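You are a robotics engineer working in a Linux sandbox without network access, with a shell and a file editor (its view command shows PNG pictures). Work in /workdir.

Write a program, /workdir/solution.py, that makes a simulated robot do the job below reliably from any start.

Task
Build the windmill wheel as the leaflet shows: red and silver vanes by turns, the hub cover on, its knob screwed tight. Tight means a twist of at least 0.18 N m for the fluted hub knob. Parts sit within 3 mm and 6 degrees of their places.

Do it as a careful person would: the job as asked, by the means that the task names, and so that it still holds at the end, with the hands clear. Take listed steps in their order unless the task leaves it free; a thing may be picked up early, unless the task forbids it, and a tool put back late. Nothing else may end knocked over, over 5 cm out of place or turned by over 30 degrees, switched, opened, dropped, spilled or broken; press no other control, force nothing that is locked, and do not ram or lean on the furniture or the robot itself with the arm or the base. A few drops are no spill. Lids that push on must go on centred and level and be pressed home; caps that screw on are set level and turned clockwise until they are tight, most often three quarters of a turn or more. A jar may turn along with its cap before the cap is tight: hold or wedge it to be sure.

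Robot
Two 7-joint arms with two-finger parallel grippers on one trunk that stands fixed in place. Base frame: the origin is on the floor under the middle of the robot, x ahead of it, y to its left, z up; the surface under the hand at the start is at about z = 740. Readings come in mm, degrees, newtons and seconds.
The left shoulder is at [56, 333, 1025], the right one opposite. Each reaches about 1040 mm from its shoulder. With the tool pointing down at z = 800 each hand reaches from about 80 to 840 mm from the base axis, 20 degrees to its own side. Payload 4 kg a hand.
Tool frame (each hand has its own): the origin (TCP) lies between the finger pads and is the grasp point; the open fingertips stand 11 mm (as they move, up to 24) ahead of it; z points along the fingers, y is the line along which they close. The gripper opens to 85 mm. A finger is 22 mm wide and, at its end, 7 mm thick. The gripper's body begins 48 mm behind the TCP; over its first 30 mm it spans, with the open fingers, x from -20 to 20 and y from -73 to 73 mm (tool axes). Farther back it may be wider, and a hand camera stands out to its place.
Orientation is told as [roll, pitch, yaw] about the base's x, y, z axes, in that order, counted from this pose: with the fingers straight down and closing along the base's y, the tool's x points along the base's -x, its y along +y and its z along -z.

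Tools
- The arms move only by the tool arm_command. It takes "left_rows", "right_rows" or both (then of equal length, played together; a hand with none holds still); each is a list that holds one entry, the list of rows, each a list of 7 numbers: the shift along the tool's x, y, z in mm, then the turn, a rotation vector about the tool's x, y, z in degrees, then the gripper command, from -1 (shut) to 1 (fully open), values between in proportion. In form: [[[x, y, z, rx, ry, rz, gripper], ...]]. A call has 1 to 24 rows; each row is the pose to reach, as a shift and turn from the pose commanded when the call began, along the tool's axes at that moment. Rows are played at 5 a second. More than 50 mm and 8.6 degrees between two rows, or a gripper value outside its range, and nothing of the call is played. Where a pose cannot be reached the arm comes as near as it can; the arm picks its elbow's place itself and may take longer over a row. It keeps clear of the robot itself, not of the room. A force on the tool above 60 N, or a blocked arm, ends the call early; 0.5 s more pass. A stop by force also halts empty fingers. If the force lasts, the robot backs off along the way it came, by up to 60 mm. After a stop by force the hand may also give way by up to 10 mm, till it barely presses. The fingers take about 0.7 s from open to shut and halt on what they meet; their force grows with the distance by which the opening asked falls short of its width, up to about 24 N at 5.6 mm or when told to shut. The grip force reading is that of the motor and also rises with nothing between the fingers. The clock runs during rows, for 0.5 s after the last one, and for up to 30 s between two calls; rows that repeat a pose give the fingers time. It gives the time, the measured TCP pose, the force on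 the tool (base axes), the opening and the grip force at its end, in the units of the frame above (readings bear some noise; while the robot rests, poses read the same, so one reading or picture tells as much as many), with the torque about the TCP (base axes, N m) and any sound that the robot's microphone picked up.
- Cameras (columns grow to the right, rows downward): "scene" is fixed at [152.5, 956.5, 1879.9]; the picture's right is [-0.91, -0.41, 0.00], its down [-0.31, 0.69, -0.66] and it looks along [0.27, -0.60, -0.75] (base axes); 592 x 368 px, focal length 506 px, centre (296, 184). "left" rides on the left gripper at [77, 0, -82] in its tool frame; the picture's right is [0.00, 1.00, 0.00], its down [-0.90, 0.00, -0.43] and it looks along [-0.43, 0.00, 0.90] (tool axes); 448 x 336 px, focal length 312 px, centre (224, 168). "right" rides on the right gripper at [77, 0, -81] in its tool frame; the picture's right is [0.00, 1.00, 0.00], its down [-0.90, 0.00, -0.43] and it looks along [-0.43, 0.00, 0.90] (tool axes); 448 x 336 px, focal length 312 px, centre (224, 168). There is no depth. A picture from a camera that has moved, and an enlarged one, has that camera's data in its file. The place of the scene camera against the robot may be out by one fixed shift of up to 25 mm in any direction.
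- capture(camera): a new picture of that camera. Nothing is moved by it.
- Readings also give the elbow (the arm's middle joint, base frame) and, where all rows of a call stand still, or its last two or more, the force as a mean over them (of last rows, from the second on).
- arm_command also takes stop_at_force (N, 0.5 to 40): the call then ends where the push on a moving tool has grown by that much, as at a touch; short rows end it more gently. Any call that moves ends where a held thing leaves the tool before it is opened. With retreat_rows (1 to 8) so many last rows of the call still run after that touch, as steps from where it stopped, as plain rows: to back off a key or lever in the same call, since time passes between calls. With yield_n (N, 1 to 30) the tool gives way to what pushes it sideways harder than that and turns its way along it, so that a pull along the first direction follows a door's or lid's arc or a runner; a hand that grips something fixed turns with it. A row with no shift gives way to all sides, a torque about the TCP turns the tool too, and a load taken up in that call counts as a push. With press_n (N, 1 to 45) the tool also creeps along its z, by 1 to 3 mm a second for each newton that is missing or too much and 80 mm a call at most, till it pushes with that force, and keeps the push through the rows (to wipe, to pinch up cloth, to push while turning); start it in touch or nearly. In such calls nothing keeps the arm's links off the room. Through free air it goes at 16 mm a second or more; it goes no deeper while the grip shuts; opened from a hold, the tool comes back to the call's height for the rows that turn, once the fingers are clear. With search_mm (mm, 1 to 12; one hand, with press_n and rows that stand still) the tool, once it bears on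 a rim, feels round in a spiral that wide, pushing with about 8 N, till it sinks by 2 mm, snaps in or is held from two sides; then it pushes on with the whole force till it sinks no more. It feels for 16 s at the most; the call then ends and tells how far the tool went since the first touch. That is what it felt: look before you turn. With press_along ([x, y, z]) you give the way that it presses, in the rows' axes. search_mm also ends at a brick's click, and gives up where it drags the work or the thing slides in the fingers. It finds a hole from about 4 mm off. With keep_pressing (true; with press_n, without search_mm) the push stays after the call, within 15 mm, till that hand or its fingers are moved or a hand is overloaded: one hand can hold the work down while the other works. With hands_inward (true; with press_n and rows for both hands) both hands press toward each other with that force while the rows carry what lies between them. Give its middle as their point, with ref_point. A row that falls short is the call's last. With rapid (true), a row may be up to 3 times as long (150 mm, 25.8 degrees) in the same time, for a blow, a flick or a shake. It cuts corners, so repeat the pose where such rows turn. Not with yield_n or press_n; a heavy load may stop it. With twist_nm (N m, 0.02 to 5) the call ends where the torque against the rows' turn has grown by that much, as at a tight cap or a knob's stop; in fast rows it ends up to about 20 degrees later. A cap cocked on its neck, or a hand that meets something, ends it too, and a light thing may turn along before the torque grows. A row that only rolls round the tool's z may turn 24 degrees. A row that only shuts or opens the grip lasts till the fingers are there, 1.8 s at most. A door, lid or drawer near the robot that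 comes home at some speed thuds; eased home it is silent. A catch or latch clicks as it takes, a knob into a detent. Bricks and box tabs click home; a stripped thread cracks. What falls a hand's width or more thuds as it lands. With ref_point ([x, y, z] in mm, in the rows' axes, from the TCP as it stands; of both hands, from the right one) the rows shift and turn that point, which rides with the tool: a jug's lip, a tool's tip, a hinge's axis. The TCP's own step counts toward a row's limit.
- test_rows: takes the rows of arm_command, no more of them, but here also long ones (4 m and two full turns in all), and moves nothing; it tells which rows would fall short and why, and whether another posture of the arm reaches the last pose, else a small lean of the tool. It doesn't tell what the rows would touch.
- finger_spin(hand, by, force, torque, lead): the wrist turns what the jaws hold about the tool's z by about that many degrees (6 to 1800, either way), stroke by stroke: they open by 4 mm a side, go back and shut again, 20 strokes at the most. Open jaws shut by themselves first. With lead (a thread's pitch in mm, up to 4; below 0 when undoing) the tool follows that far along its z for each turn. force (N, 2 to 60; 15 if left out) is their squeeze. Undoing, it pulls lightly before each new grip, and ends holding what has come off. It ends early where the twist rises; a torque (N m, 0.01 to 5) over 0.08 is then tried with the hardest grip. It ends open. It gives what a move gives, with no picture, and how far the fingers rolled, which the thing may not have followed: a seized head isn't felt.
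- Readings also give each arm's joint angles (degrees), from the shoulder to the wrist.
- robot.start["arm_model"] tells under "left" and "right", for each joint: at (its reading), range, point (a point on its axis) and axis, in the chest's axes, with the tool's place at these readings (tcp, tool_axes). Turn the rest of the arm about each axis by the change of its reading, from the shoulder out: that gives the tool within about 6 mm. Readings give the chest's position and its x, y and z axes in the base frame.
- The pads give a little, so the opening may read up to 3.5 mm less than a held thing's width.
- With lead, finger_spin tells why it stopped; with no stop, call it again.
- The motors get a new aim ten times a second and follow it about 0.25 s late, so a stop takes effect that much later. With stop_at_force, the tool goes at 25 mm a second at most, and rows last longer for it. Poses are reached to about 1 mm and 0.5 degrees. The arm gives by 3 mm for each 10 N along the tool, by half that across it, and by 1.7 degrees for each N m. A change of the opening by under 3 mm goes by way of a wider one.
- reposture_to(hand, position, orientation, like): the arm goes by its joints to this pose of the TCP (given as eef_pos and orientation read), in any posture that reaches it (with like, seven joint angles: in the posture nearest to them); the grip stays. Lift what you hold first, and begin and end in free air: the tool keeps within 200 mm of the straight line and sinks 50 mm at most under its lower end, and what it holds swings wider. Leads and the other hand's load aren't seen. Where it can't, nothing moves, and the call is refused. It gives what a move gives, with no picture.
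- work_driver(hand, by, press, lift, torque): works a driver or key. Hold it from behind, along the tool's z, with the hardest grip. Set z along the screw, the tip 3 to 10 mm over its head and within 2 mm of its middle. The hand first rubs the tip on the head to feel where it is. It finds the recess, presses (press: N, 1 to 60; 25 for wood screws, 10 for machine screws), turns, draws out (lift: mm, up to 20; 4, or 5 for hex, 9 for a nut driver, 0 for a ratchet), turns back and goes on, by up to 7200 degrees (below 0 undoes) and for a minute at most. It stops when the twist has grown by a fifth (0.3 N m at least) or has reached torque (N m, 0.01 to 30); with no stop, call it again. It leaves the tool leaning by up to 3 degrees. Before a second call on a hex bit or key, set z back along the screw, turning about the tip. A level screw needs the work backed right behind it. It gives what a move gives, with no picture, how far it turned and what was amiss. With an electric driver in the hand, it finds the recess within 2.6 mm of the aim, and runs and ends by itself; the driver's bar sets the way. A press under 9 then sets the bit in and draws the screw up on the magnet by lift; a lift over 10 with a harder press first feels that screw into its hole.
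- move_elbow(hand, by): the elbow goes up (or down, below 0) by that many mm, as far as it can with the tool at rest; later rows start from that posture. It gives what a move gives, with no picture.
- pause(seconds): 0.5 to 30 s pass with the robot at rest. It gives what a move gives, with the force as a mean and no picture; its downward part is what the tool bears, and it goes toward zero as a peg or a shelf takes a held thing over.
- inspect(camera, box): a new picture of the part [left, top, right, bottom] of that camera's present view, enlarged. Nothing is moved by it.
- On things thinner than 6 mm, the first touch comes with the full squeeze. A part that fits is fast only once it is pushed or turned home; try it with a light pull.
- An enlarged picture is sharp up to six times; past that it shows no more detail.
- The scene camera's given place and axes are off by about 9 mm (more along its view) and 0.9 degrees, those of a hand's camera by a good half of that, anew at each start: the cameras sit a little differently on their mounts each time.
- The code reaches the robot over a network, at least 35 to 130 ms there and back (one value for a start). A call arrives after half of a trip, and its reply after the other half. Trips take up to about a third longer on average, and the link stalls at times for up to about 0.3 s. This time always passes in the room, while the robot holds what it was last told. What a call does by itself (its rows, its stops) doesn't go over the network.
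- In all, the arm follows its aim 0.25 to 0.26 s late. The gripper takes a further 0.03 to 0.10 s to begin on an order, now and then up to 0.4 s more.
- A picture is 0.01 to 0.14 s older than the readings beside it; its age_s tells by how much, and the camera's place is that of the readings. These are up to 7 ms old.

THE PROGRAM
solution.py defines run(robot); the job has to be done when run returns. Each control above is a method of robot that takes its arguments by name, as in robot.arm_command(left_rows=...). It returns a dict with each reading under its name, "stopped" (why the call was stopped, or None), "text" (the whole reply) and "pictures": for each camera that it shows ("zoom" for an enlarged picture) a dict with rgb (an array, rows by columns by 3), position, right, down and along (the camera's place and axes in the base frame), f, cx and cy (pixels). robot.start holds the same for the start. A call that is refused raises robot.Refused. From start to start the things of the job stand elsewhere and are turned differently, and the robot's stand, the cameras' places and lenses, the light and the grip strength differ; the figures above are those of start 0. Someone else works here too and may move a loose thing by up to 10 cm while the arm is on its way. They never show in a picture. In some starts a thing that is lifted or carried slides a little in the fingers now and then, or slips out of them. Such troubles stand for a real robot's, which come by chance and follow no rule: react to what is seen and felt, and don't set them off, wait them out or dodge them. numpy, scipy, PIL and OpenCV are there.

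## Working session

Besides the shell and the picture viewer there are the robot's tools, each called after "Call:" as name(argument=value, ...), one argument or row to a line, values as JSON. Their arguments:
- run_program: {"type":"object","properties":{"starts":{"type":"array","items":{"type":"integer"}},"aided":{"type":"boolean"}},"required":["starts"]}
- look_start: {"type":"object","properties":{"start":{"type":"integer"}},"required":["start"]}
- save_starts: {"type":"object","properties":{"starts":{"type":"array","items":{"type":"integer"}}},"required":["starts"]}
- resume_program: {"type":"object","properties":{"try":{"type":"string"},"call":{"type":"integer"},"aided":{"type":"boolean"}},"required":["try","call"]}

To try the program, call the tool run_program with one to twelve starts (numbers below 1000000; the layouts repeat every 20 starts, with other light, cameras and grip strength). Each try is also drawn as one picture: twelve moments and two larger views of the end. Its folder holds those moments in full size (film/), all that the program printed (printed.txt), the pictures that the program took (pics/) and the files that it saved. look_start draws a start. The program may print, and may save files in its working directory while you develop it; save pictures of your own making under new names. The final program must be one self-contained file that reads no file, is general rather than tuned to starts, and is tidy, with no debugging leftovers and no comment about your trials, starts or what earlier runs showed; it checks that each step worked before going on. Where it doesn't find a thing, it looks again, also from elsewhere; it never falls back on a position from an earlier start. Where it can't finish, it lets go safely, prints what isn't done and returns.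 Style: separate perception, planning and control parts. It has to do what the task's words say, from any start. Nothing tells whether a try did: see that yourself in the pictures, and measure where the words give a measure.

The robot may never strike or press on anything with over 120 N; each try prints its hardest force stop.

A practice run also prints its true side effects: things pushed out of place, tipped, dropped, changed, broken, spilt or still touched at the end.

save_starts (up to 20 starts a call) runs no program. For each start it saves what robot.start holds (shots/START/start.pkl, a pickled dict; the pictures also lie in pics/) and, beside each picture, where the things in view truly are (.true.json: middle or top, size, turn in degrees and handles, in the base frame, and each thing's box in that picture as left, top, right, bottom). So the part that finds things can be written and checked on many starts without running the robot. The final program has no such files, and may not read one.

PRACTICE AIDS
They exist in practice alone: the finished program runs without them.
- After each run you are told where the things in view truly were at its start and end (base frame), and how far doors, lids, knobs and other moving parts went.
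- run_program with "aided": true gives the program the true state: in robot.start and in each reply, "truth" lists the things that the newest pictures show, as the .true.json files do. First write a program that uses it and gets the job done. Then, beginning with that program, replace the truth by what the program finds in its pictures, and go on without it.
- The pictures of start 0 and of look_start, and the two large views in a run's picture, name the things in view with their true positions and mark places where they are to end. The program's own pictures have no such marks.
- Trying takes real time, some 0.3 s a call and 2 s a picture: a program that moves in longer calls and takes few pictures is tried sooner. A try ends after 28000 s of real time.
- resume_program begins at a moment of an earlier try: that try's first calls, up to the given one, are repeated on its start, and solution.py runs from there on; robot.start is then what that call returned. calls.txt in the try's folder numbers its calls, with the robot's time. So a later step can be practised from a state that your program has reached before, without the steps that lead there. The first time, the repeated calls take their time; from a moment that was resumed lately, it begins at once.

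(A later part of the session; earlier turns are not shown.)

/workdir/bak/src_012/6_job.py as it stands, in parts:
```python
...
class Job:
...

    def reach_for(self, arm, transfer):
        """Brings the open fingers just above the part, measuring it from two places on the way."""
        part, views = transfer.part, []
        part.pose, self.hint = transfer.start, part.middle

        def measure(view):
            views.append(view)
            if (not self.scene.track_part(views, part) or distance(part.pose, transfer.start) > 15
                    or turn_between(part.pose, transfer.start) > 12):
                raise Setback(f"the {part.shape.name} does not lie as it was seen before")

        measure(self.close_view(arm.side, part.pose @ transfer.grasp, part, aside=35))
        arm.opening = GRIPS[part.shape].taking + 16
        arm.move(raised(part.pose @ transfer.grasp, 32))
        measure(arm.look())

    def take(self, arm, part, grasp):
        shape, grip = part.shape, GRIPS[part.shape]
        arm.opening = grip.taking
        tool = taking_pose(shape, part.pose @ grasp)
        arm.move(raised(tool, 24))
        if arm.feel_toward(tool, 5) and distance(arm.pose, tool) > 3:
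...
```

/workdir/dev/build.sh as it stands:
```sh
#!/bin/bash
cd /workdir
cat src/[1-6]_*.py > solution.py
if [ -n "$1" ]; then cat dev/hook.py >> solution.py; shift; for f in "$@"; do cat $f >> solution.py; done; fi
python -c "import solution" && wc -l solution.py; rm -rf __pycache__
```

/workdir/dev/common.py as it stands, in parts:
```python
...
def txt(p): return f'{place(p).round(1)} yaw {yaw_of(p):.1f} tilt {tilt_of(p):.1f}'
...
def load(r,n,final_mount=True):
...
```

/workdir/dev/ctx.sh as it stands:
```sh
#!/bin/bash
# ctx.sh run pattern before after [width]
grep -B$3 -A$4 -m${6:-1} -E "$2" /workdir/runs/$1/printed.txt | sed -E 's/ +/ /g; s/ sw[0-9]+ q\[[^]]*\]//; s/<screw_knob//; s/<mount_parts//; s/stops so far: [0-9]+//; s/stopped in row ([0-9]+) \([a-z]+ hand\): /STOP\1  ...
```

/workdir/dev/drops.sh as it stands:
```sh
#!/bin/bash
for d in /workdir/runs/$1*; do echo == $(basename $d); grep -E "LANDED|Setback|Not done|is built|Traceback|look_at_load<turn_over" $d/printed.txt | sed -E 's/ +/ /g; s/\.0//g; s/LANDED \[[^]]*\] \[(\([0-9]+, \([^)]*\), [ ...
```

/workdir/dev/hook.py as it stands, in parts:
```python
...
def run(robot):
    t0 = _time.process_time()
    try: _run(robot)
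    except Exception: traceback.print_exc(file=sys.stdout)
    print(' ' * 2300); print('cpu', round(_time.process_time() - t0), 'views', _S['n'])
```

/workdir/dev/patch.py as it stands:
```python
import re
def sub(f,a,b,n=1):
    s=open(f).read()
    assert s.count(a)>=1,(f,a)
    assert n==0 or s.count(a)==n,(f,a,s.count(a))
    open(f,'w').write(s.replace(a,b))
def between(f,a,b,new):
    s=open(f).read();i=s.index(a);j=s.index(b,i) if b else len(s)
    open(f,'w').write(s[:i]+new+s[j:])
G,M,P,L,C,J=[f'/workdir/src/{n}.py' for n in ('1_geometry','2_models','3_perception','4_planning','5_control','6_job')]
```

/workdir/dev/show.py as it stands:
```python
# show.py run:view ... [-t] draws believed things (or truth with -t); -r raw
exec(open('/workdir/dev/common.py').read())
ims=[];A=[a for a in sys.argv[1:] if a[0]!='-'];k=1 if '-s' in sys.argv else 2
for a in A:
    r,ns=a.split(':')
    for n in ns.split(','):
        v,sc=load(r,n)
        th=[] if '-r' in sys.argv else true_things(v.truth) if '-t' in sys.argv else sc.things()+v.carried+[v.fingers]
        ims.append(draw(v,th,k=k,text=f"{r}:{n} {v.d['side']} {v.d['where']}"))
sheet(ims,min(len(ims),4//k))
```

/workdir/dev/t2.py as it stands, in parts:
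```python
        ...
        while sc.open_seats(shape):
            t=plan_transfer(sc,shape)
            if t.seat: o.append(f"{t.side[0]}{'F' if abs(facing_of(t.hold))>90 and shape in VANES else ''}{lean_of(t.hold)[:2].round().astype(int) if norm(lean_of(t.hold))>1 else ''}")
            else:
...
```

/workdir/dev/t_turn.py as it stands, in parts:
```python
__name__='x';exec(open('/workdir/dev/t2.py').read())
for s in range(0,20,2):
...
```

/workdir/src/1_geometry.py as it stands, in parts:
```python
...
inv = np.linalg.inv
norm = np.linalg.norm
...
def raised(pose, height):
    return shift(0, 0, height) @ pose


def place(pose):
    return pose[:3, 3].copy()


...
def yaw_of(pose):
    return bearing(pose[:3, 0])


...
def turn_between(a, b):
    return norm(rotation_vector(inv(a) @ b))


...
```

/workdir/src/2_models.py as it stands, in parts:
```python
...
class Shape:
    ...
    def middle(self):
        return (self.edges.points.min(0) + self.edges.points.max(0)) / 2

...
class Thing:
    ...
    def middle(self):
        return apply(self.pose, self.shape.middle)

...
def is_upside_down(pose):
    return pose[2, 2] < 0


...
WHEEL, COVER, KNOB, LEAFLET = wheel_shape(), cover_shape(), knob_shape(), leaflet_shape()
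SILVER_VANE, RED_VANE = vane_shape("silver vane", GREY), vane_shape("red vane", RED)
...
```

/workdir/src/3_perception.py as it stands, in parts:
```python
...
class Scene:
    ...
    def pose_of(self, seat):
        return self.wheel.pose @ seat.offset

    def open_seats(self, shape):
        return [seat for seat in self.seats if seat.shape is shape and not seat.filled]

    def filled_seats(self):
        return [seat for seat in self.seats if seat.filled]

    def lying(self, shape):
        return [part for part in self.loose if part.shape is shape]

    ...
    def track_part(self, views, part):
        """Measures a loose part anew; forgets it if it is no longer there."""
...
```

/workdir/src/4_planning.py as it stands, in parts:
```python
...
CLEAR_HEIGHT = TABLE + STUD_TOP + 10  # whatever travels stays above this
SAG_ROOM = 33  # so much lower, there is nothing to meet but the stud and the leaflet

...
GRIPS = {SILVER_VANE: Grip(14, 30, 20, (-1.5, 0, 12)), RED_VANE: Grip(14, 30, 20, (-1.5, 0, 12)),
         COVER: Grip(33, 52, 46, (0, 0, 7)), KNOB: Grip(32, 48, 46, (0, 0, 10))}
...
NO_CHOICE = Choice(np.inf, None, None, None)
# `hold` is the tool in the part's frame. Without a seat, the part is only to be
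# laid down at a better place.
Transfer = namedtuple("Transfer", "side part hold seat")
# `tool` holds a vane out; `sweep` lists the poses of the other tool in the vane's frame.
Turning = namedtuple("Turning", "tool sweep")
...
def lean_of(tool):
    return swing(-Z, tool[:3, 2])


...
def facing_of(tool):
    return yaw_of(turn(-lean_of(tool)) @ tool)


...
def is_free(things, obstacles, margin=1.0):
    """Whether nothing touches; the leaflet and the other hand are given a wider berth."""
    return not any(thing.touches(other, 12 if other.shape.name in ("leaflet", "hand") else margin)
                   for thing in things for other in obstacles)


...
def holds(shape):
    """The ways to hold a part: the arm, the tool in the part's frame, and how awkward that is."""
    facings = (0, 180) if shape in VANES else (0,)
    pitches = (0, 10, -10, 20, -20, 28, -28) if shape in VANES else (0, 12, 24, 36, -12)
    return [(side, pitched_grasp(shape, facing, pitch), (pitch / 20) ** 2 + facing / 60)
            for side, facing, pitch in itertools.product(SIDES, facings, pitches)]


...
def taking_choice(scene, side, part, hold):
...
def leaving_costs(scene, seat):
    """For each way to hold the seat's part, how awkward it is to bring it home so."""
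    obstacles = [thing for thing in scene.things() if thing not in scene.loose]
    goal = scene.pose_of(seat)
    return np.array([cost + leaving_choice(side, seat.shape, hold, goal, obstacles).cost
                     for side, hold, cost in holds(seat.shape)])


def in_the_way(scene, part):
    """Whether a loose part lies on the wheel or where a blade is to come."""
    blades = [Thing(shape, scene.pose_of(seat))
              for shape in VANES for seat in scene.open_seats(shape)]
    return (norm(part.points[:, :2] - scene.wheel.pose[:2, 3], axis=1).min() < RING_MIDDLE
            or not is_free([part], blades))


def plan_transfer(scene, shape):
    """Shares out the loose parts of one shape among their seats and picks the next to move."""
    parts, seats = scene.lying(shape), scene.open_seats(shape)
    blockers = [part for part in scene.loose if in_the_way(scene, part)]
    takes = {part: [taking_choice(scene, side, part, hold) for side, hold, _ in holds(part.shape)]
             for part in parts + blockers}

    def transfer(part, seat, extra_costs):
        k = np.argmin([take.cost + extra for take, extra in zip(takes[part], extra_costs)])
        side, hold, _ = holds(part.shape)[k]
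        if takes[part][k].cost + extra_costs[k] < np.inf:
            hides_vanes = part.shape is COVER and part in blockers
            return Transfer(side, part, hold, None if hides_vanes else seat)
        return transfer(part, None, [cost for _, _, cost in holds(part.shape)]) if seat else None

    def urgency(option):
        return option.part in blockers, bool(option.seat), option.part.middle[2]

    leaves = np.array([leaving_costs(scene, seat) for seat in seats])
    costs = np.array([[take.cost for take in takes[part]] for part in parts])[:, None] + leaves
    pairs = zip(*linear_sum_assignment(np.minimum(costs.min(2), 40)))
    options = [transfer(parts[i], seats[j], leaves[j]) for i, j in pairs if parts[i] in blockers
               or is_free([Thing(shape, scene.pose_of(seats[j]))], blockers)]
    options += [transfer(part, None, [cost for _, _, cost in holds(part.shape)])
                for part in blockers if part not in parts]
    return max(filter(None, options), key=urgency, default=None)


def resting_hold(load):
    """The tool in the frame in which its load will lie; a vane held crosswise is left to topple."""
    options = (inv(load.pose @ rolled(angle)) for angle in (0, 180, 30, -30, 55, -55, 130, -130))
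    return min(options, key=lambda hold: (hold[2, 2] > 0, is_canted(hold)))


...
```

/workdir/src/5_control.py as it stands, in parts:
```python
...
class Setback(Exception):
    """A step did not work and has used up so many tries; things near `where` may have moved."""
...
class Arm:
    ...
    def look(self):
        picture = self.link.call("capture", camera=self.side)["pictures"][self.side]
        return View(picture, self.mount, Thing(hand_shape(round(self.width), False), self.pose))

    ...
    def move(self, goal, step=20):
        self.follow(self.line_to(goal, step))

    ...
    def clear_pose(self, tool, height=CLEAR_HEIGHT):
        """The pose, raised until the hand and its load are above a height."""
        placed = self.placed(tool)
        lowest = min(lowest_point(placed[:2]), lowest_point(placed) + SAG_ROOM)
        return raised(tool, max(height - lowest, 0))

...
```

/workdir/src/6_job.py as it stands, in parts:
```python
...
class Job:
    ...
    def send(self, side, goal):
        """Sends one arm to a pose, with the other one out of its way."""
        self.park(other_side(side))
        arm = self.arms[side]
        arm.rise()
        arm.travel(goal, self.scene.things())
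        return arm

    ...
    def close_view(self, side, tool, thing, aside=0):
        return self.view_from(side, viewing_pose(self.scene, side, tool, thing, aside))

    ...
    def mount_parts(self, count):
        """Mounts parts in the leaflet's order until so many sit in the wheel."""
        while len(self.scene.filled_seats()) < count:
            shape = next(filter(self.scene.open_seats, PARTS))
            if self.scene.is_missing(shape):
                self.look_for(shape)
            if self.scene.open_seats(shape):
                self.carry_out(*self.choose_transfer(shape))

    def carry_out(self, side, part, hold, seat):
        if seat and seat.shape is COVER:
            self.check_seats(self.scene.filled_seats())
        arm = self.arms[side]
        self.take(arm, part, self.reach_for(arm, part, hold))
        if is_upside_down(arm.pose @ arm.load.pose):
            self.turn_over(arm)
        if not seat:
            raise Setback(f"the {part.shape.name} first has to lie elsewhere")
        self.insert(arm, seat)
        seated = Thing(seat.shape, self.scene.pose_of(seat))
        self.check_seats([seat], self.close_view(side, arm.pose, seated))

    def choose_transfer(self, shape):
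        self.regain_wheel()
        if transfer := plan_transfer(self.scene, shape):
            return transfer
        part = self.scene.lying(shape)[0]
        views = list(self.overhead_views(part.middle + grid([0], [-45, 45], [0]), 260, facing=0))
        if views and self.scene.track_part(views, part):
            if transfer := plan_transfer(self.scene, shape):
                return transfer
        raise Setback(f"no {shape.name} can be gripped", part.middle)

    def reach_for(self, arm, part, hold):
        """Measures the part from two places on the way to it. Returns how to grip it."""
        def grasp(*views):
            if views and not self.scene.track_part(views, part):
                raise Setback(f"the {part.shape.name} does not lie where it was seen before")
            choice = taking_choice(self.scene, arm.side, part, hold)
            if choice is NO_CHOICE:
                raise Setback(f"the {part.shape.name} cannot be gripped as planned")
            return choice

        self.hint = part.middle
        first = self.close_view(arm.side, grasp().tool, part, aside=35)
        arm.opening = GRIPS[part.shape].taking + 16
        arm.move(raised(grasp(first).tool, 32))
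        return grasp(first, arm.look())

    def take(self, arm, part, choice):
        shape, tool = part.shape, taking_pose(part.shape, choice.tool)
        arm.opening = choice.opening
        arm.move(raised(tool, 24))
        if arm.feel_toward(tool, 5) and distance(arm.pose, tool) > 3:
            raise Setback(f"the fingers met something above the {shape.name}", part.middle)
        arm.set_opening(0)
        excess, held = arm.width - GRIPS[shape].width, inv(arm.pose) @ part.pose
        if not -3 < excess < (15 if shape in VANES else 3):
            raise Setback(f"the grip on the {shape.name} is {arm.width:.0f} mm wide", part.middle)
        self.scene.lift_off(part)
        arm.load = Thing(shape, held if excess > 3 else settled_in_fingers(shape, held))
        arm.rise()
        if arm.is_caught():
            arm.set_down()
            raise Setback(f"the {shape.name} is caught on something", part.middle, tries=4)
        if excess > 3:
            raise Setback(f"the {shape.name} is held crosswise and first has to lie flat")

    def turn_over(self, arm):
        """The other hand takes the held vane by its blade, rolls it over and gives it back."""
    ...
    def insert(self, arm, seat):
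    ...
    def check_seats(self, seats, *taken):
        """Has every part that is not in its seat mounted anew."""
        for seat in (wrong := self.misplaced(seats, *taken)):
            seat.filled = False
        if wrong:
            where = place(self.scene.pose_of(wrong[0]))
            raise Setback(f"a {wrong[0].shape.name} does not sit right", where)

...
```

```bash
cd /workdir && cat > /tmp/p6.py <<'EOF'
exec(open('/workdir/dev/patch.py').read())
between(L,'# `hold` is the tool in the part','# `tool` holds a vane out','''# Unless the grip lets it go `home`, the part is only laid down at a better place.
Transfer = namedtuple("Transfer", "cost side part seat grip home")
''')
sub(L,'''SAG_ROOM = 33 ''','''DETOUR_COST = 8  # of laying a part down on its way, against how awkward a grip is
SAG_ROOM = 33 ''')
s=open(L).read();a=s.index('DETOUR_COST');b=s.index('SAG_ROOM = 33');c=s.index('\n',b)+1;open(L,'w').write(s[:a]+s[b:c]+s[a:b]+s[c:])
between(L,'def plan_transfer(scene, shape):','def resting_hold','''def transfers_of(scene, part, onward):
    """All the ways to take a part, given the leaving costs of each seat that it may go to."""
    hides_vanes = part.shape is COVER and in_the_way(scene, part)
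    for k, (side, hold, cost) in enumerate(holds(part.shape)):
        grip = taking_choice(scene, side, part, hold)
        for seat, costs in onward.items() if grip is not NO_CHOICE else ():
            home = seat.shape is part.shape and costs[k] < np.inf and not hides_vanes
            total = grip.cost + (costs[k] if home else cost + DETOUR_COST)
            yield Transfer(total, side, part, seat, grip, home)


def plan_transfer(scene, shape):
    """Shares out the loose parts of one shape among their seats and picks the next to move."""
    parts, seats = scene.lying(shape), scene.open_seats(shape)
    blockers = [part for part in scene.loose if in_the_way(scene, part)]
    onward = {seat: leaving_costs(scene, seat) for seat in seats}
    ways = [way for part in scene.loose if part in parts + blockers
            for way in transfers_of(scene, part, onward)]
    best = {(way.part, way.seat): way for way in sorted(ways, key=lambda way: -way.cost)}
    costs = [[best.get((part, seat), NO_CHOICE).cost for seat in seats] for part in parts]
    pairs = [(parts[i], seats[j]) for i, j in zip(*linear_sum_assignment(np.minimum(costs, 60)))]
    pairs += [(part, seats[0]) for part in blockers if part not in parts]
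    options = [best.get((part, seat)) for part, seat in pairs
               if part in blockers or is_free([Thing(shape, scene.pose_of(seat))], blockers)]
    return max(filter(None, options), default=None,
               key=lambda way: (way.part in blockers, way.home, way.part.middle[2]))


def revised(scene, transfer):
    """The same arm's best way to take the part as it is now known to lie, or None."""
    onward = {transfer.seat: leaving_costs(scene, transfer.seat)}
    ways = [way for way in transfers_of(scene, transfer.part, onward) if way.side == transfer.side]
    return min(ways, default=None,
               key=lambda way: way.cost + turn_between(way.grip.tool, transfer.grip.tool) / 30)


''')
sub(J,'self.carry_out(*self.choose_transfer(shape))','self.carry_out(self.choose_transfer(shape))')
between(J,'    def carry_out(self','    def choose_transfer','''    def carry_out(self, transfer):
        arm, part, seat = self.arms[transfer.side], transfer.part, transfer.seat
        if transfer.home and part.shape is COVER:
            self.check_seats(self.scene.filled_seats())
        transfer = self.reach_for(arm, transfer)
        self.take(arm, part, transfer.grip)
        if is_upside_down(arm.pose @ arm.load.pose):
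            self.turn_over(arm)
        if not transfer.home:
            raise Setback(f"the {part.shape.name} first has to lie elsewhere")
        self.insert(arm, seat)
        seated = Thing(seat.shape, self.scene.pose_of(seat))
        self.check_seats([seat], self.close_view(arm.side, arm.pose, seated))

''')
between(J,'    def reach_for(self','    def take(self','''    def reach_for(self, arm, transfer):
        """Measures the part from two places on the way to it. Returns the revised transfer."""
        self.hint = transfer.part.middle
        first = self.close_view(arm.side, transfer.grip.tool, transfer.part, aside=35)
        transfer = self.revise(arm, transfer, [first])
        arm.opening = GRIPS[transfer.part.shape].taking + 16
        arm.move(raised(transfer.grip.tool, 32))
        return self.revise(arm, transfer, [first, arm.look()])

    def revise(self, arm, transfer, views):
        name = transfer.part.shape.name
        if not self.scene.track_part(views, transfer.part):
            raise Setback(f"the {name} does not lie where it was seen before")
        transfer = revised(self.scene, transfer)
        if not transfer:
            raise Setback(f"the {name} cannot be gripped as planned")
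        if turn_between(arm.pose, transfer.grip.tool) > 30:
            self.send(arm.side, arm.clear_pose(transfer.grip.tool))
        return transfer

''')
s=open('/workdir/dev/t2.py').read()
s=s.replace("t=plan_transfer(sc,shape)\n","t=revised(sc,plan_transfer(sc,shape));hold=inv(t.part.pose)@t.grip.tool\n").replace('t.hold','hold').replace('if t.seat:','if t.home:').replace("lean_of(hold)[:2].round().astype(int)","round(norm(lean_of(hold)))")
open('/workdir/dev/t2.py','w').write(s)
EOF
python /tmp/p6.py && python dev/t2.py | cut -c1-150; cat > /tmp/t6.py <<'EOF'
exec(open('/workdir/dev/common.py').read())
def d(t): h=inv(t.part.pose)@t.grip.tool;return f'{txt(t.part.pose)} {t.side} f{facing_of(h):.0f} p{lean_of(h)[1]:.0f} cost {t.cost:.1f} seat {yaw_of(sc.pose_of(t.seat)):.0f} {t.home}'
for n in (29,30,31,32):
    v,sc=load('27.1212',n);t=plan_transfer(sc,SILVER_VANE);print(d(t))
    if sc.track_part([v],t.part): t0=time.time();print('   ',d(revised(sc,t)),round(time.time()-t0,1))
EOF
python /tmp/t6.py
```

```text
0 cal33 onw0 l l21 r l | r l l r | r | l | left 135 lean 0 tw 67 rest -61 36 face -0 0.0 6.9
1 cal33 onw0 l l10 l r6 | l l l10 r | r | l | right 135 lean 0 tw 66 rest 69 36 face -0 0.0 7.3
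2 cal33 onw0 l l l r | l r l r | r | l | left 135 lean 0 tw 63 rest -63 36 face -0 0.0 7.8
3 cal33 onw0 l20 l10 l10 r | r10 r l20 r | r | l12 | right 135 lean 0 tw 75 rest 164 18 face -270 0.1 6.8
4 cal33 onw0 l l l r | l r l r | r | l | right 135 lean 0 tw 67 rest 97 36 face -0 0.0 7.5
5 cal33 onw0 l l10 r l | l r l r | r | l | left 135 lean 0 tw 63 rest -97 36 face -0 0.0 6.9
6 cal33 onw0 l l l r | l l10 l r | r | l | left 135 lean 0 tw 63 rest -65 36 face -0 0.0 8.3
7 cal33 onw0 l l l r | l l l r | r | l12 | right 135 lean 0 tw 66 rest 78 36 face 0 0.0 7.5
8 cal33 onw0 l l r10 l | r r l r10 | r | l | left 135 lean 0 tw 70 rest -66 36 face 0 0.0 7.9
9 cal33 onw0 l10 l l10 r | r10 r l10 r | r12 | l12 | right 135 lean 0 tw 62 rest 111 36 face -0 0.0 6.8
10 cal33 onw0 l l l r | l r10 l r10 | r | l | left 135 lean 0 tw 67 rest -68 36 face 0 0.0 7.8
11 cal33 onw0 l28 l20 r12 l12 | r10 r l20 r10 | r12 | l36 | right 135 lean 0 tw 69 rest 113 36 face -0 0.0 5.9
12 cal33 onw0 r21 l28 r10 l10 | r10 l28 r r10 | r12 | l24 | right 135 lean 0 tw 66 rest 110 36 face -0 0.0 5.7
13 cal33 onw0 l10 r l10 l21 | l10 r l r | r12 | l24 | right 135 lean 0 tw 61 rest 105 36 face -0 0.0 6.3
14 cal33 onw0 l10 l l r | l r l r | r | l | left 135 lean 0 tw 65 rest -97 36 face 0 0.0 8.0
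15 cal33 onw0 l l r l10 | l l l r | r | l | right 135 lean 0 tw 66 rest 68 36 face 0 0.0 7.2
16 cal33 onw0 l l l r | l r l r | r | l12 | left 135 lean 0 tw 67 rest -60 36 face -0 0.0 7.7
17 cal33 onw0 l l l10 r | r l r l | r | l | left 135 lean 0 tw 61 rest -68 36 face 0 0.0 7.9
18 cal33 onw0 l l l r | l l r r | r | l | right 135 lean 0 tw 68 rest 106 36 face 0 0.0 7.1
19 cal33 onw0 l l r l | l10 r l l | r | l | left 135 lean 0 tw 67 rest -70 36 face -0 0.0 6.7
[633.2 378.7 735.1] yaw 144.3 tilt 3.6 left f0 p20 cost 1.5 seat 177 True
[633.2 378.7 735.1] yaw 144.3 tilt 3.6 left f0 p20 cost 1.5 seat 177 True
[734.1 296.2 740.9] yaw -5.3 tilt 1.6 left f0 p-28 cost 2.9 seat -3 True
    [737.4 297.9 735.7] yaw -6.8 tilt 6.9 left f0 p-10 cost 8.3 seat -3 False 0.2
[737.4 297.9 735.7] yaw -6.8 tilt 6.9 left f-0 p10 cost 2.6 seat 177 True
    [733.7 296.2 739.7] yaw -5.4 tilt 1.0 left f0 p-0 cost 8.0 seat 177 False 0.2
```

```bash
cd /workdir && cat > dev/x_p.py <<'EOF'

_DROP = {SILVER_VANE: 0.4, RED_VANE: 0.4, COVER: 0.5, KNOB: 0.8}
EOF
sed -i "s/print(' ' \* 2300); /print(' ' * 2600); /" dev/hook.py; cp src/*.py bak/s6/; dev/build.sh dev dev/x_p.py dev/x_drop.py
```

```text
2073 solution.py
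```

Call:
run_program(
  starts=[43,46,35,48,51,52,57,69],
  aided=true,
)

```text
start 43: the program ran to its end; ended at 605 s after 300 calls; force stops 0; side effects: none; picture: runs/028_start43/film.png
truly, at the start (base frame, mm): windmill wheel frame middle [664.0, -94.0, 771.0], turned -174.0 degrees; silver windmill vane middle [569.0, 422.0, 756.0], turned -111.0 degrees; red windmill vane middle [450.0, 189.0, 756.0], turned 40.0 degrees; silver windmill vane middle [536.0, 295.0, 756.0], turned -7.0 degrees; red windmill vane middle [530.0, -303.0, 756.0], turned 2.0 degrees; silver windmill vane middle [697.0, 374.0, 756.0], turned -6.0 degrees; red windmill vane middle [682.0, 278.0, 756.0], turned -7.0 degrees; silver windmill vane middle [510.0, -531.0, 756.0], turned 85.0 degrees; red windmill vane middle [533.0, -387.0, 756.0], turned 2.0 degrees; windmill hub cover middle [690.0, -422.0, 754.0], turned 82.0 degrees; fluted hub knob middle [679.0, 162.0, 756.0], turned -93.0 degrees; windmill parts tray middle [611.0, -385.0, 747.0], turned -88.0 degrees; windmill vane tray middle [614.0, 286.0, 747.0], turned -97.0 degrees
truly, at the end (base frame, mm): windmill wheel frame middle [663.0, -96.0, 771.0], turned -173.0 degrees; silver windmill vane middle [752.0, -86.0, 760.0], turned 7.0 degrees; red windmill vane middle [592.0, -41.0, 760.0], turned 142.0 degrees; silver windmill vane middle [652.0, -7.0, 760.0], turned 97.0 degrees; red windmill vane middle [607.0, -167.0, 760.0], turned -128.0 degrees; silver windmill vane middle [574.0, -107.0, 760.0], turned -173.0 degrees; red windmill vane middle [682.0, 278.0, 756.0], turned -7.0 degrees; silver windmill vane middle [674.0, -185.0, 760.0], turned -83.0 degrees; red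 windmill vane middle [703.0, -130.0, 761.0], turned -55.0 degrees; windmill hub cover middle [690.0, -422.0, 754.0], turned 82.0 degrees; fluted hub knob middle [679.0, 162.0, 756.0], turned -93.0 degrees; windmill parts tray middle [611.0, -385.0, 747.0], turned -88.0 degrees; windmill vane tray middle [614.0, 286.0, 747.0], turned -97.0 degrees
                                                                                                                                                                                                                                                                                                                                                                                                                                                                                                                                                                                                                                                                                                                                                                                                                                                                                                                                                                                                                                                                                                                                                                                                                                                                                                                                                                                                                                                                                                                                                                                                                                                                                                                                                                                                                                                                                                                                                                                                                                                                                                                                  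                                                                                                                                                                                                                                                                                                                                                                                                                                                
cpu 109 views 80

start 46: the program ran to its end; ended at 1891 s after 365 calls; force stops 0; side effects: mill vane6 on the floor; picture: runs/028_start46/film.png
truly, at the start (base frame, mm): windmill wheel frame middle [603.0, 10.0, 771.0], turned -88.0 degrees; silver windmill vane middle [552.0, 464.0, 756.0], turned 2.0 degrees; red windmill vane middle [557.0, 297.0, 756.0], turned 2.0 degrees; silver windmill vane middle [554.0, 381.0, 756.0], turned 2.0 degrees; red windmill vane middle [459.0, -208.0, 756.0], turned 171.0 degrees; silver windmill vane middle [698.0, 469.0, 756.0], turned 2.0 degrees; red windmill vane middle [708.0, 352.0, 756.0], turned -58.0 degrees; silver windmill vane middle [502.0, -413.0, 756.0], turned -4.0 degrees; red windmill vane middle [509.0, -329.0, 756.0], turned -4.0 degrees; windmill hub cover middle [668.0, -297.0, 754.0], turned -156.0 degrees; fluted hub knob middle [566.0, 190.0, 752.0], turned 75.0 degrees; windmill vane tray middle [632.0, 383.0, 747.0], turned -88.0 degrees; windmill parts tray middle [587.0, -335.0, 747.0], turned -94.0 degrees
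truly, at the end (base frame, mm): windmill wheel frame middle [601.0, 10.0, 771.0], turned -89.0 degrees; silver windmill vane middle [599.0, 99.0, 760.0], turned 92.0 degrees; red windmill vane middle [557.0, 297.0, 756.0], turned 2.0 degrees; silver windmill vane middle [604.0, -80.0, 760.0], turned -88.0 degrees; red windmill vane middle [459.0, -208.0, 756.0], turned 171.0 degrees; silver windmill vane middle [691.0, 12.0, 760.0], turned 1.0 degrees; red windmill vane middle [708.0, 352.0, 756.0], turned -58.0 degrees; silver windmill vane middle [297.0, -244.0, 9.0], turned 44.0 degrees; red windmill vane middle [509.0, -329.0, 756.0], turned -4.0 degrees; windmill hub cover middle [668.0, -297.0, 754.0], turned -156.0 degrees; fluted hub knob middle [566.0, 190.0, 752.0], turned 75.0 degrees; windmill parts tray middle [587.0, -335.0, 747.0], turned -94.0 degrees; windmill vane tray middle [632.0, 383.0, 747.0], turned -88.0 degrees
                                                                                                                                                                                                                                                                                                                                                                                                                                                                                                                                                                                                                                                                                                                                                                                                                                                                                                                                                                                                                                                                                                                                                                                                                                                                                                                                                                                                                                                                                                     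                                                                                                                                                                                                                                                                                                                                                                                                                                                                                                                                                                                                                                                                                                                                                                                                                                                                                                                                                                                                                                                                           
cpu 1397 views 147

start 35: the program ran to its end; ended at 897 s after 445 calls; force stops 0; side effects: none; picture: runs/028_start35/film.png
truly, at the start (base frame, mm): windmill wheel frame middle [554.0, 83.0, 771.0], turned -179.0 degrees; silver windmill vane middle [480.0, 492.0, 757.0], turned -176.0 degrees; red windmill vane middle [553.0, 273.0, 756.0], turned 16.0 degrees; silver windmill vane middle [518.0, 376.0, 756.0], turned 2.0 degrees; red windmill vane middle [495.0, -131.0, 756.0], turned -66.0 degrees; silver windmill vane middle [698.0, 586.0, 752.0], turned 151.0 degrees; red windmill vane middle [665.0, 382.0, 756.0], turned 2.0 degrees; silver windmill vane middle [487.0, -369.0, 756.0], turned 86.0 degrees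; red windmill vane middle [513.0, -246.0, 756.0], turned 1.0 degrees; windmill hub cover middle [677.0, -263.0, 754.0], turned -5.0 degrees; fluted hub knob middle [729.0, 290.0, 756.0], turned -122.0 degrees; windmill vane tray middle [596.0, 379.0, 747.0], turned -88.0 degrees; windmill parts tray middle [592.0, -245.0, 747.0], turned -89.0 degrees
truly, at the end (base frame, mm): windmill wheel frame middle [543.0, 80.0, 771.0], turned 178.0 degrees; silver windmill vane middle [540.0, -10.0, 760.0], turned -92.0 degrees; red windmill vane middle [609.0, 141.0, 760.0], turned 43.0 degrees; silver windmill vane middle [633.0, 77.0, 760.0], turned -2.0 degrees; red windmill vane middle [605.0, 15.0, 760.0], turned -46.0 degrees; silver windmill vane middle [454.0, 83.0, 760.0], turned 178.0 degrees; red windmill vane middle [478.0, 18.0, 760.0], turned -137.0 degrees; silver windmill vane middle [547.0, 169.0, 760.0], turned 88.0 degrees; red windmill vane middle [482.0, 145.0, 760.0], turned 133.0 degrees; windmill hub cover middle [544.0, 80.0, 782.0], turned 66.0 degrees; fluted hub knob middle [543.0, 80.0, 804.0], turned 143.0 degrees; windmill vane tray middle [596.0, 379.0, 747.0], turned -88.0 degrees; windmill parts tray middle [592.0, -245.0, 747.0], turned -89.0 degrees
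                                                                                                                                                                                                                                                                                                                                                                                                                                                                                                                                                                                                                                                                                                                                                                                                                                                                                                                                                                                                                                                                                                                                                                                                                                                                                                                                                                                                                                                                                                                                                                                                                                                                                                                                                                                                                                                                                                                                                                                                                                                                                                                                                                                                                                                                                                                                                                                                                                                                                                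                                                                                   
cpu 75 views 85

start 48: the program ran to its end; ended at 1205 s after 549 calls; force stops 0; side effects: mill vane1 on the floor; picture: runs/028_start48/film.png
truly, at the start (base frame, mm): windmill wheel frame middle [512.0, -32.0, 771.0], turned 1.0 degrees; silver windmill vane middle [475.0, 417.0, 756.0], turned -103.0 degrees; red windmill vane middle [461.0, 177.0, 756.0], turned 118.0 degrees; silver windmill vane middle [477.0, 290.0, 756.0], turned 2.0 degrees; red windmill vane middle [467.0, -254.0, 756.0], turned 170.0 degrees; silver windmill vane middle [609.0, 447.0, 754.0], turned 2.0 degrees; red windmill vane middle [624.0, 294.0, 756.0], turned 2.0 degrees; silver windmill vane middle [393.0, -462.0, 756.0], turned 34.0 degrees; red windmill vane middle [467.0, -345.0, 756.0], turned -6.0 degrees; windmill hub cover middle [599.0, -316.0, 754.0], turned -6.0 degrees; fluted hub knob middle [730.0, 227.0, 752.0], turned 103.0 degrees; windmill vane tray middle [556.0, 292.0, 747.0], turned -88.0 degrees; windmill parts tray middle [544.0, -353.0, 747.0], turned -96.0 degrees
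truly, at the end (base frame, mm): windmill wheel frame middle [512.0, -34.0, 771.0], turned 0.0 degrees; silver windmill vane middle [422.0, -35.0, 760.0], turned -179.0 degrees; red windmill vane middle [448.0, 30.0, 760.0], turned 135.0 degrees; windmill hub cover middle [599.0, -316.0, 754.0], turned -6.0 degrees; windmill parts tray middle [544.0, -353.0, 747.0], turned -96.0 degrees; windmill vane tray middle [556.0, 292.0, 747.0], turned -88.0 degrees; tin lantern roof middle [673.0, 791.0, 753.0], turned 0.0 degrees
                                                                                                                                                                                                                                                                                                                                                                                                                                                                                                                                                                                                                                                                                                                                                                                                                                                                                                                                                                                                                                                                                                                                                                                                                                                                                                                                                                                                                                                                                                                                                                                                                                                                                                                                                                                                                                                                                                                                             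                                                                                                                                                                                                                                                                                                                                                                                                                                                                                                                                                                                                                                    
cpu 392 views 193

start 51: the program ran to its end; ended at 398 s after 196 calls; force stops 0; side effects: none; picture: runs/028_start51/film.png
truly, at the start (base frame, mm): windmill wheel frame middle [715.0, -80.0, 771.0], turned -90.0 degrees; silver windmill vane middle [694.0, 383.0, 756.0], turned 75.0 degrees; red windmill vane middle [600.0, 177.0, 756.0], turned -5.0 degrees; silver windmill vane middle [607.0, 260.0, 756.0], turned -5.0 degrees; red windmill vane middle [666.0, -285.0, 756.0], turned 1.0 degrees; silver windmill vane middle [795.0, 378.0, 755.0], turned 91.0 degrees; red windmill vane middle [748.0, 224.0, 756.0], turned 1.0 degrees; silver windmill vane middle [741.0, -503.0, 756.0], turned 76.0 degrees; red windmill vane middle [667.0, -368.0, 756.0], turned 1.0 degrees; windmill hub cover middle [815.0, -367.0, 754.0], turned 1.0 degrees; fluted hub knob middle [874.0, 26.0, 752.0], turned -15.0 degrees; windmill parts tray middle [745.0, -367.0, 747.0], turned -89.0 degrees; windmill vane tray middle [685.0, 254.0, 747.0], turned -95.0 degrees
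truly, at the end (base frame, mm): windmill wheel frame middle [713.0, -83.0, 771.0], turned -89.0 degrees; silver windmill vane middle [711.0, 6.0, 760.0], turned 91.0 degrees; red windmill vane middle [775.0, -19.0, 760.0], turned 46.0 degrees; silver windmill vane middle [803.0, -82.0, 760.0], turned 1.0 degrees; red windmill vane middle [748.0, 224.0, 756.0], turned 1.0 degrees; fluted hub knob middle [874.0, 26.0, 752.0], turned -15.0 degrees; windmill parts tray middle [745.0, -367.0, 747.0], turned -89.0 degrees; windmill vane tray middle [685.0, 254.0, 747.0], turned -95.0 degrees
                                                                                                                                                                                                                                                                                                                                                                                                                                                                                                                                                                                                                                                                                                                                                                                                                                                                                                                                                                                                                                                                                                                                                                                                                                                                                                                                                                                                                                                                                                                                                                                                                                                                                                                                                                                                                                                                           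                                                                                                                                                                                                                                                                                                                                                                                                                                                                                                                                                                                                                                                                                                        
cpu 59 views 51

start 52: the program ran to its end; ended at 908 s after 495 calls; force stops 0; side effects: none; picture: runs/028_start52/film.png
truly, at the start (base frame, mm): windmill wheel frame middle [720.0, -82.0, 771.0], turned -93.0 degrees; silver windmill vane middle [601.0, 404.0, 752.0], turned 144.0 degrees; red windmill vane middle [617.0, 138.0, 756.0], turned -6.0 degrees; silver windmill vane middle [606.0, 256.0, 756.0], turned 97.0 degrees; red windmill vane middle [535.0, -247.0, 752.0], turned 84.0 degrees; silver windmill vane middle [780.0, 289.0, 756.0], turned -6.0 degrees; red windmill vane middle [771.0, 206.0, 756.0], turned -6.0 degrees; silver windmill vane middle [610.0, -470.0, 756.0], turned -7.0 degrees; red windmill vane middle [620.0, -387.0, 756.0], turned -7.0 degrees; windmill hub cover middle [745.0, -443.0, 754.0], turned -6.0 degrees; fluted hub knob middle [757.0, 132.0, 756.0], turned -76.0 degrees; windmill vane tray middle [703.0, 213.0, 747.0], turned -96.0 degrees; windmill parts tray middle [697.0, -396.0, 747.0], turned -97.0 degrees
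truly, at the end (base frame, mm): windmill wheel frame middle [721.0, -94.0, 771.0], turned -92.0 degrees; silver windmill vane middle [631.0, -90.0, 760.0], turned 177.0 degrees; red windmill vane middle [787.0, -33.0, 760.0], turned 43.0 degrees; silver windmill vane middle [811.0, -98.0, 760.0], turned -2.0 degrees; red windmill vane middle [660.0, -28.0, 760.0], turned 132.0 degrees; silver windmill vane middle [724.0, -5.0, 760.0], turned 88.0 degrees; red windmill vane middle [782.0, -160.0, 760.0], turned -47.0 degrees; silver windmill vane middle [717.0, -184.0, 760.0], turned -92.0 degrees; red windmill vane middle [654.0, -154.0, 760.0], turned -138.0 degrees; windmill hub cover middle [722.0, -94.0, 782.0], turned 13.0 degrees; fluted hub knob middle [742.0, 92.0, 759.0], turned 1.0 degrees; windmill parts tray middle [697.0, -396.0, 747.0], turned -97.0 degrees
                                                                                                                                                                                                                                                                                                                                                                                                                                                                                                                                                                                                                                                                                                                                                                                                                                                                                                                                                                                                                                                                                                                                                                                                                                                                                                                                                                                                                                                                                                                                                                        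                                                                                                                                                                                                                                                                                                                                                                                                                                                                                                                                                                                                                                                                                                                                                                                                                                                                                                                                                                                                         
cpu 123 views 139

start 57: the program ran to its end; ended at 810 s after 389 calls; force stops 0; side effects: none; picture: runs/028_start57/film.png
truly, at the start (base frame, mm): windmill wheel frame middle [620.0, -22.0, 771.0], turned -91.0 degrees; silver windmill vane middle [517.0, 419.0, 756.0], turned 0.0 degrees; red windmill vane middle [608.0, 183.0, 754.0], turned -179.0 degrees; silver windmill vane middle [517.0, 335.0, 756.0], turned 0.0 degrees; red windmill vane middle [563.0, -239.0, 756.0], turned -18.0 degrees; silver windmill vane middle [664.0, 419.0, 756.0], turned 0.0 degrees; red windmill vane middle [664.0, 335.0, 756.0], turned 0.0 degrees; silver windmill vane middle [512.0, -398.0, 756.0], turned -18.0 degrees; red windmill vane middle [537.0, -318.0, 756.0], turned -18.0 degrees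; windmill hub cover middle [700.0, -309.0, 754.0], turned 177.0 degrees; fluted hub knob middle [708.0, 151.0, 752.0], turned 32.0 degrees; windmill vane tray middle [595.0, 335.0, 747.0], turned -90.0 degrees; windmill parts tray middle [612.0, -342.0, 747.0], turned -108.0 degrees
truly, at the end (base frame, mm): windmill wheel frame middle [616.0, -28.0, 771.0], turned -92.0 degrees; silver windmill vane middle [527.0, -25.0, 760.0], turned 178.0 degrees; red windmill vane middle [551.0, -90.0, 760.0], turned -138.0 degrees; silver windmill vane middle [619.0, 61.0, 760.0], turned 88.0 degrees; red windmill vane middle [678.0, -93.0, 760.0], turned -46.0 degrees; silver windmill vane middle [615.0, -118.0, 760.0], turned -91.0 degrees; red windmill vane middle [682.0, 34.0, 760.0], turned 43.0 degrees; silver windmill vane middle [706.0, -30.0, 760.0], turned 0.0 degrees; red windmill vane middle [555.0, 37.0, 760.0], turned 133.0 degrees; windmill hub cover middle [617.0, -28.0, 782.0], turned -157.0 degrees; fluted hub knob middle [616.0, -28.0, 804.0], turned -36.0 degrees; windmill vane tray middle [595.0, 335.0, 747.0], turned -90.0 degrees; windmill parts tray middle [612.0, -342.0, 747.0], turned -108.0 degrees
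                                                                                                                                                                                                                                                                                                                                                                                                                                                                                                                                                                                                                                                                                                                                                                                                                                                                                                                                                                                                                                                                                                                                                                                                                                                                                                                                                                                                                                                                                                                                                                                                                                                                                                                                                                                                                                                                                                                                                                                                                                                                                                                                                                                                                                                                                                                                                                                                                                                                                                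                                                                                   
cpu 59 views 69

start 69: the program ran to its end; ended at 974 s after 481 calls; force stops 0; side effects: none; picture: runs/028_start69/film.png
truly, at the start (base frame, mm): windmill wheel frame middle [662.0, -32.0, 771.0], turned -92.0 degrees; silver windmill vane middle [534.0, 365.0, 756.0], turned -47.0 degrees; red windmill vane middle [590.0, 177.0, 756.0], turned 11.0 degrees; silver windmill vane middle [574.0, 259.0, 756.0], turned 11.0 degrees; red windmill vane middle [575.0, -283.0, 756.0], turned 11.0 degrees; silver windmill vane middle [737.0, 411.0, 756.0], turned -100.0 degrees; red windmill vane middle [718.0, 287.0, 756.0], turned 11.0 degrees; silver windmill vane middle [607.0, -447.0, 756.0], turned 11.0 degrees; red windmill vane middle [591.0, -365.0, 756.0], turned 11.0 degrees; windmill hub cover middle [749.0, -329.0, 754.0], turned 113.0 degrees; fluted hub knob middle [690.0, 210.0, 756.0], turned -131.0 degrees; windmill parts tray middle [668.0, -350.0, 747.0], turned -79.0 degrees; windmill vane tray middle [651.0, 274.0, 747.0], turned -79.0 degrees
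truly, at the end (base frame, mm): windmill wheel frame middle [662.0, -40.0, 771.0], turned -92.0 degrees; silver windmill vane middle [572.0, -37.0, 760.0], turned 178.0 degrees; red windmill vane middle [596.0, -101.0, 760.0], turned -137.0 degrees; silver windmill vane middle [752.0, -45.0, 760.0], turned -3.0 degrees; red windmill vane middle [601.0, 26.0, 760.0], turned 132.0 degrees; silver windmill vane middle [666.0, 49.0, 760.0], turned 88.0 degrees; red windmill vane middle [728.0, 21.0, 760.0], turned 43.0 degrees; silver windmill vane middle [659.0, -130.0, 760.0], turned -92.0 degrees; red windmill vane middle [723.0, -106.0, 760.0], turned -47.0 degrees; windmill hub cover middle [663.0, -40.0, 782.0], turned 145.0 degrees; fluted hub knob middle [662.0, -40.0, 804.0], turned 144.0 degrees; windmill parts tray middle [668.0, -350.0, 747.0], turned -79.0 degrees; windmill vane tray middle [651.0, 274.0, 747.0], turned -79.0 degrees
                                                                                                                                                                                                                                                                                                                                                                                                                                                                                                                                                                                                                                                                                                                                                                                                                                                                                                                                                                                                                                                                                                                                                                                                                                                                                                                                                                                                                                                                                               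                                                                                                                                                                                                                                                                                                                                                                                                                                                                                                                                                                                                                                                                                                                                                                                                                                                                                                                                                                                                                                                                                    
cpu 79 views 89
```

```bash
cd /workdir && dev/build.sh; dev/drops.sh 028 90
```

```text
1981 solution.py
== 028_start35
LANDED (149, (613, 144, 760), 0)
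the red vane has left the left hand
LANDED (114, (496, -208, 756), 0)
the red vane has left the right hand
LANDED (124, (599, -55, 769), 19)
the hub cover has left the right hand
the hub cover first has to lie elsewhere
a silver vane does not sit right
LANDED (117, (722, 298, 756), 0)
the knob has left the left hand
the knob does not lie where it was seen before
The windmill wheel is built and its knob is tight.
== 028_start43
LANDED (97, (554, -499, 761), 9)
the silver vane has left the right hand
LANDED (75, (662, 3, 763), 7)
the silver vane has left the left hand
LANDED (70, (740, -151, 767), 64)
the red vane has left the right hand
the red vane is held crosswise and first has to lie flat
the red vane does not lie where it was seen before
LANDED (84, (703, -130, 761), 16)
the red vane has left the right hand
3 no red vane can be gripped
the red vane cannot be gripped as planned
no red vane can be gripped
the red vane cannot be gripped as planned
no red vane can be gripped
2 the red vane cannot be gripped as planned
Not done: red vane 3; red vane 4; the hub cover; setting the knob on; screwing the knob ti
== 028_start46
LANDED (320, (554, 381, 756), 0)
the silver vane has left the right hand
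no silver vane can be gripped
5 a silver vane is not to be found
2 no silver vane can be gripped
a silver vane is not to be found
no silver vane can be gripped
Not done: silver vane 4; red vane 1; red vane 2; red vane 3; red vane 4; the hub cover; se
== 028_start48
LANDED (94, (458, 153, 763), 9)
the silver vane has left the left hand
the red vane has left the right hand
LANDED (82, (462, 141, 756), 6)
2 the red vane has left the right hand
LANDED (215, (576, -96, 760), 0)
the red vane has left the left hand
10 a red vane is not to be found
Not done: red vane 4; the hub cover; setting the knob on; screwing the knob tight; the las
== 028_start51
the red vane has left the right hand
LANDED (82, (653, -290, 765), 90)
the red vane has left the right hand
9 the red vane does not lie where it was seen before
Not done: red vane 2; red vane 3; red vane 4; the hub cover; setting the knob on; screwing
== 028_start52
LANDED (141, (636, -441, 756), 0)
the silver vane has left the right hand
LANDED (101, (763, -40, 760), 16)
the silver vane has left the right hand
the silver vane first has to lie elsewhere
LANDED (80, (638, -57, 768), 16)
the red vane has left the right hand
LANDED (74, (787, -28, 760), 0)
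the red vane has left the left hand
[246] view 57 left look_at_load<turn_over<carry_out
the red vane first has to lie elsewhere
LANDED (90, (742, 92, 759), 83)
the knob has left the left hand
9 the knob does not lie where it was seen before
Not done: setting the knob on; screwing the knob tight; the last check
== 028_start57
LANDED (111, (506, 85, 756), 7)
the silver vane has left the left hand
LANDED (80, (553, -85, 760), 0)
the red vane has left the right hand
[190] view 45 right look_at_load<turn_over<carry_out
the red vane cannot be made out in the fingers
The windmill wheel is built and its knob is tight.
== 028_start69
LANDED (127, (811, 376, 753), 159)
the silver vane has left the left hand
[112] view 30 left look_at_load<turn_over<carry_out
the silver vane first has to lie elsewhere
the silver vane cannot be brought over its seat
the silver vane does not lie where it was seen before
2 the red vane does not lie where it was seen before
LANDED (106, (616, 142, 760), 7)
the red vane has left the left hand
LANDED (132, (680, -79, 771), 15)
the red vane has left the right hand
LANDED (115, (709, 242, 756), 0)
the red vane has left the left hand
LANDED (135, (725, -251, 760), 6)
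the hub cover has left the right hand
LANDED (56, (667, 5, 789), 0)
the knob has left the left hand
The windmill wheel is built and its knob is tight.
```

```bash
cd /workdir; dev/ctx.sh 028_start46 "DROP" 5 4 170 1; dev/ctx.sh 028_start48 "DROP" 3 4 170 3 | tail -9; dev/ctx.sh 028_start51 "DROP" 0 26 130 1 | grep -v travel; grep -n "view .* look_for\|view .*choose_transfer\|Setback" runs/028_start43/printed.txt | sed -n 8,14p | cut -c1-100;  grep -A8 "DROP knob" runs/028_start52/printed.txt | grep view | cut -c1-80
```

```text
[38] 74s r feel_toward<take<carry_out n8 [ 456.7 -411.7 781.5] f-5 l3 w29.9 F[-0.3 -0.7 -0.5] T0.03
[39] 75s r set_opening<take<carry_out n1 [ 456.6 -411.6 781.7] f-5 l3 w14.3 F[ 0.4 -0.9 0.3] T0.01
[40] 77s r _f<move<rise n9 [ 457. -413. 866.6] f-5 l3 w14.3 F[1.3 0.2 1.3] T-0.03
[41] 79s r weigh_load<is_caught<take n6 [ 456.9 -412.9 866.4] f-5 l3 w14.3 F[-0.7 0.5 -0.4] T-0.01
 WEIGHT 0.27 silver vane
 DROP silver vane 12 16
[42] 83s r _f<travel<send n15 [592.6 29. 869.2] f88 l0 w19.9 F[0.1 0.6 0.3] T0.02
 LANDED [592.5 29.7 869.3] [(320, (554.0, 381.0, 756.0), 0), (400, (552.0, 464.0, 756.0), 0)]
[44] 86s r _f<travel<send n1 [592.5 29.7 869.4] f88 l0 w0.0 F[-0.3 0.3 -0.1] T-0.01
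Setback: the silver vane has left the right hand
--
[219] 495s l _f<move<rise n8 [459.6 83. 863.6] f88 l26 w13.7 F[ 0. -0.1 -0.2] T-0.01
[220] 497s l weigh_load<is_caught<take n6 [459.5 83.2 863.4] f88 l26 w13.7 F[-0.1 0.1 -0.2] T0.01
 WEIGHT 0.2 red vane
 DROP red vane 20 35
[221] 500s l _f<travel<send n13 [360.5 32.8 904.4] f-4 l9 w13.7 F[ 0.8 1. -0.4] T0.0
[222] 503s l _f<travel<send n10 [375. -6.3 905.8] f-66 l6 w19.5 F[-0.9 0.5 -0.5] T-0.03 heard: thud
 LANDED [375. -6.2 906.1] [(215, (576.0, -96.0, 760.0), 0), (224, (575.0, 30.0, 760.0), 0)]
[224] 506s l _f<travel<send n1 [375. -6.2 906.1] f-66 l6 w0.1 F[0.6 0.4 0.4] T-0.01
 DROP red vane 3 19
 LANDED [ 640.6 -231.7 863.1] [(82, (653.0, -290.0, 765.0), 90), (135, (667.0, -368.0, 756.0), 0)]
Setback: the red vane has left the right hand
[161] view 39 right view_from<overhead_views<look_for
 SEEN 0.91/81 red vane [ 622.9 -367.6 748.1] yaw -0.0 tilt 2.2 ERR [0.2 0.4 2.6] dyaw -1.0 true tilt 0
 SEEN 0.89/83 red vane [ 622.8 -367.4 749.1] yaw -0.1 tilt 2.8 ERR [0.3 0.6 3.2] dyaw -1.1 true tilt 0
 SEEN 0.79/111 red vane [ 612.7 -271.8 752.6] yaw -9.1 tilt 88.9 ERR [-0.3 -0.6 -1.3] dyaw -0.1 true tilt 90
 SEEN 0.79/111 red vane [ 612.7 -271.7 752.9] yaw -9.2 tilt 88.8 ERR [-0.3 -0.5 -1. ] dyaw -0.2 true tilt 90
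 SEEN 0.79/111 red vane [ 612.7 -271.7 752.8] yaw -9.2 tilt 88.8 ERR [-0.3 -0.5 -1.2] dyaw -0.2 true tilt 90
 SEEN 0.72/102 red vane [ 624.2 -367. 778.2] yaw -0.4 tilt 177.3 ERR [0.4 0.7 7.9] dyaw -1.4 true tilt 0
 SEEN 0.69/120 red vane [ 623. -365.5 751.3] yaw -0.7 tilt 3.0 ERR [0.3 1.5 5.9] dyaw -1.7 true tilt 0
 SEEN 0.92/46 red vane [ 623.3 -369.4 744.1] yaw 0.5 tilt 1.1 ERR [ 0.4 -0.9 -0.5] dyaw -0.5 true tilt 0
 SEEN 0.73/62 red vane [ 627.9 -385.4 750.4] yaw 10.3 tilt 77.6 ERR [-1.1 1.6 10.9] dyaw 9.3 true tilt 0
 SEEN 0.68/65 red vane [ 625.7 -386.9 750.4] yaw 7.0 tilt 84.5 ERR [-1.3 -1.7 7.9] dyaw 6.0 true tilt 0
[162] move_elbow {'hand': 'right', 'by': 200} None ['right hand out of reach, approached as far as the arm can: row 1']
[164] view 40 right reach_for
 FIT track_part 0.64/107 red vane [ 611.9 -270. 752.6] yaw -8.4 tilt 90.7 ERR [-0.7 1.8 -1.9] dyaw 0.6 true tilt 90
[165] 343s r _f<move<reach_for n5 [ 605.4 -277.2 803.3] f-9 l17 w46.5 F[ 0.1 0.1 -0.2] T0.01
[166] view 41 right reach_for<carry_out
 FIT track_part 0.36/81 red vane [ 608.5 -295.3 753.1] yaw -11.2 tilt 87.1 ERR [-0.9 -1.5 0.6] dyaw -2.2 true tilt 90
 SEEN 0.80/86 red vane [ 612.7 -271.7 753.8] yaw -8.8 tilt 89.7 ERR [-0.4 -0.1 0.6] dyaw 0.2 true tilt 90
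 SEEN 0.80/86 red vane [ 612.7 -271.7 753.9] yaw -8.7 tilt 89.6 ERR [-0.4 -0.1 0.8] dyaw 0.3 true tilt 90
 SEEN 0.79/86 red vane [ 612.8 -271.7 754.2] yaw -8.7 tilt 89.6 ERR [-0.3 -0.1 1. ] dyaw 0.3 true tilt 90
402:[224] view 53 left view_from<overhead_views<choose_transfer
404:Setback: no red vane can be gripped
423:[230] view 55 right view_from<overhead_views<choose_transfer
425:[232] view 56 right view_from<overhead_views<choose_transfer
427:Setback: no red vane can be gripped
457:[237] view 58 left view_from<overhead_views<choose_transfer
459:[239] view 59 left view_from<overhead_views<choose_transfer
[322] view 69 left view_from<overhead_views<look_for
```

```bash
cd /workdir && grep -A3 "has left" runs/028_start46/printed.txt | grep view | cut -c1-60; python dev/show.py 28.46:15 28.43:51,53 28.51:39,40,41 28.52:69,70 -r -s
```

```text
[47] view 15 left view_from<overhead_views<look_for
```

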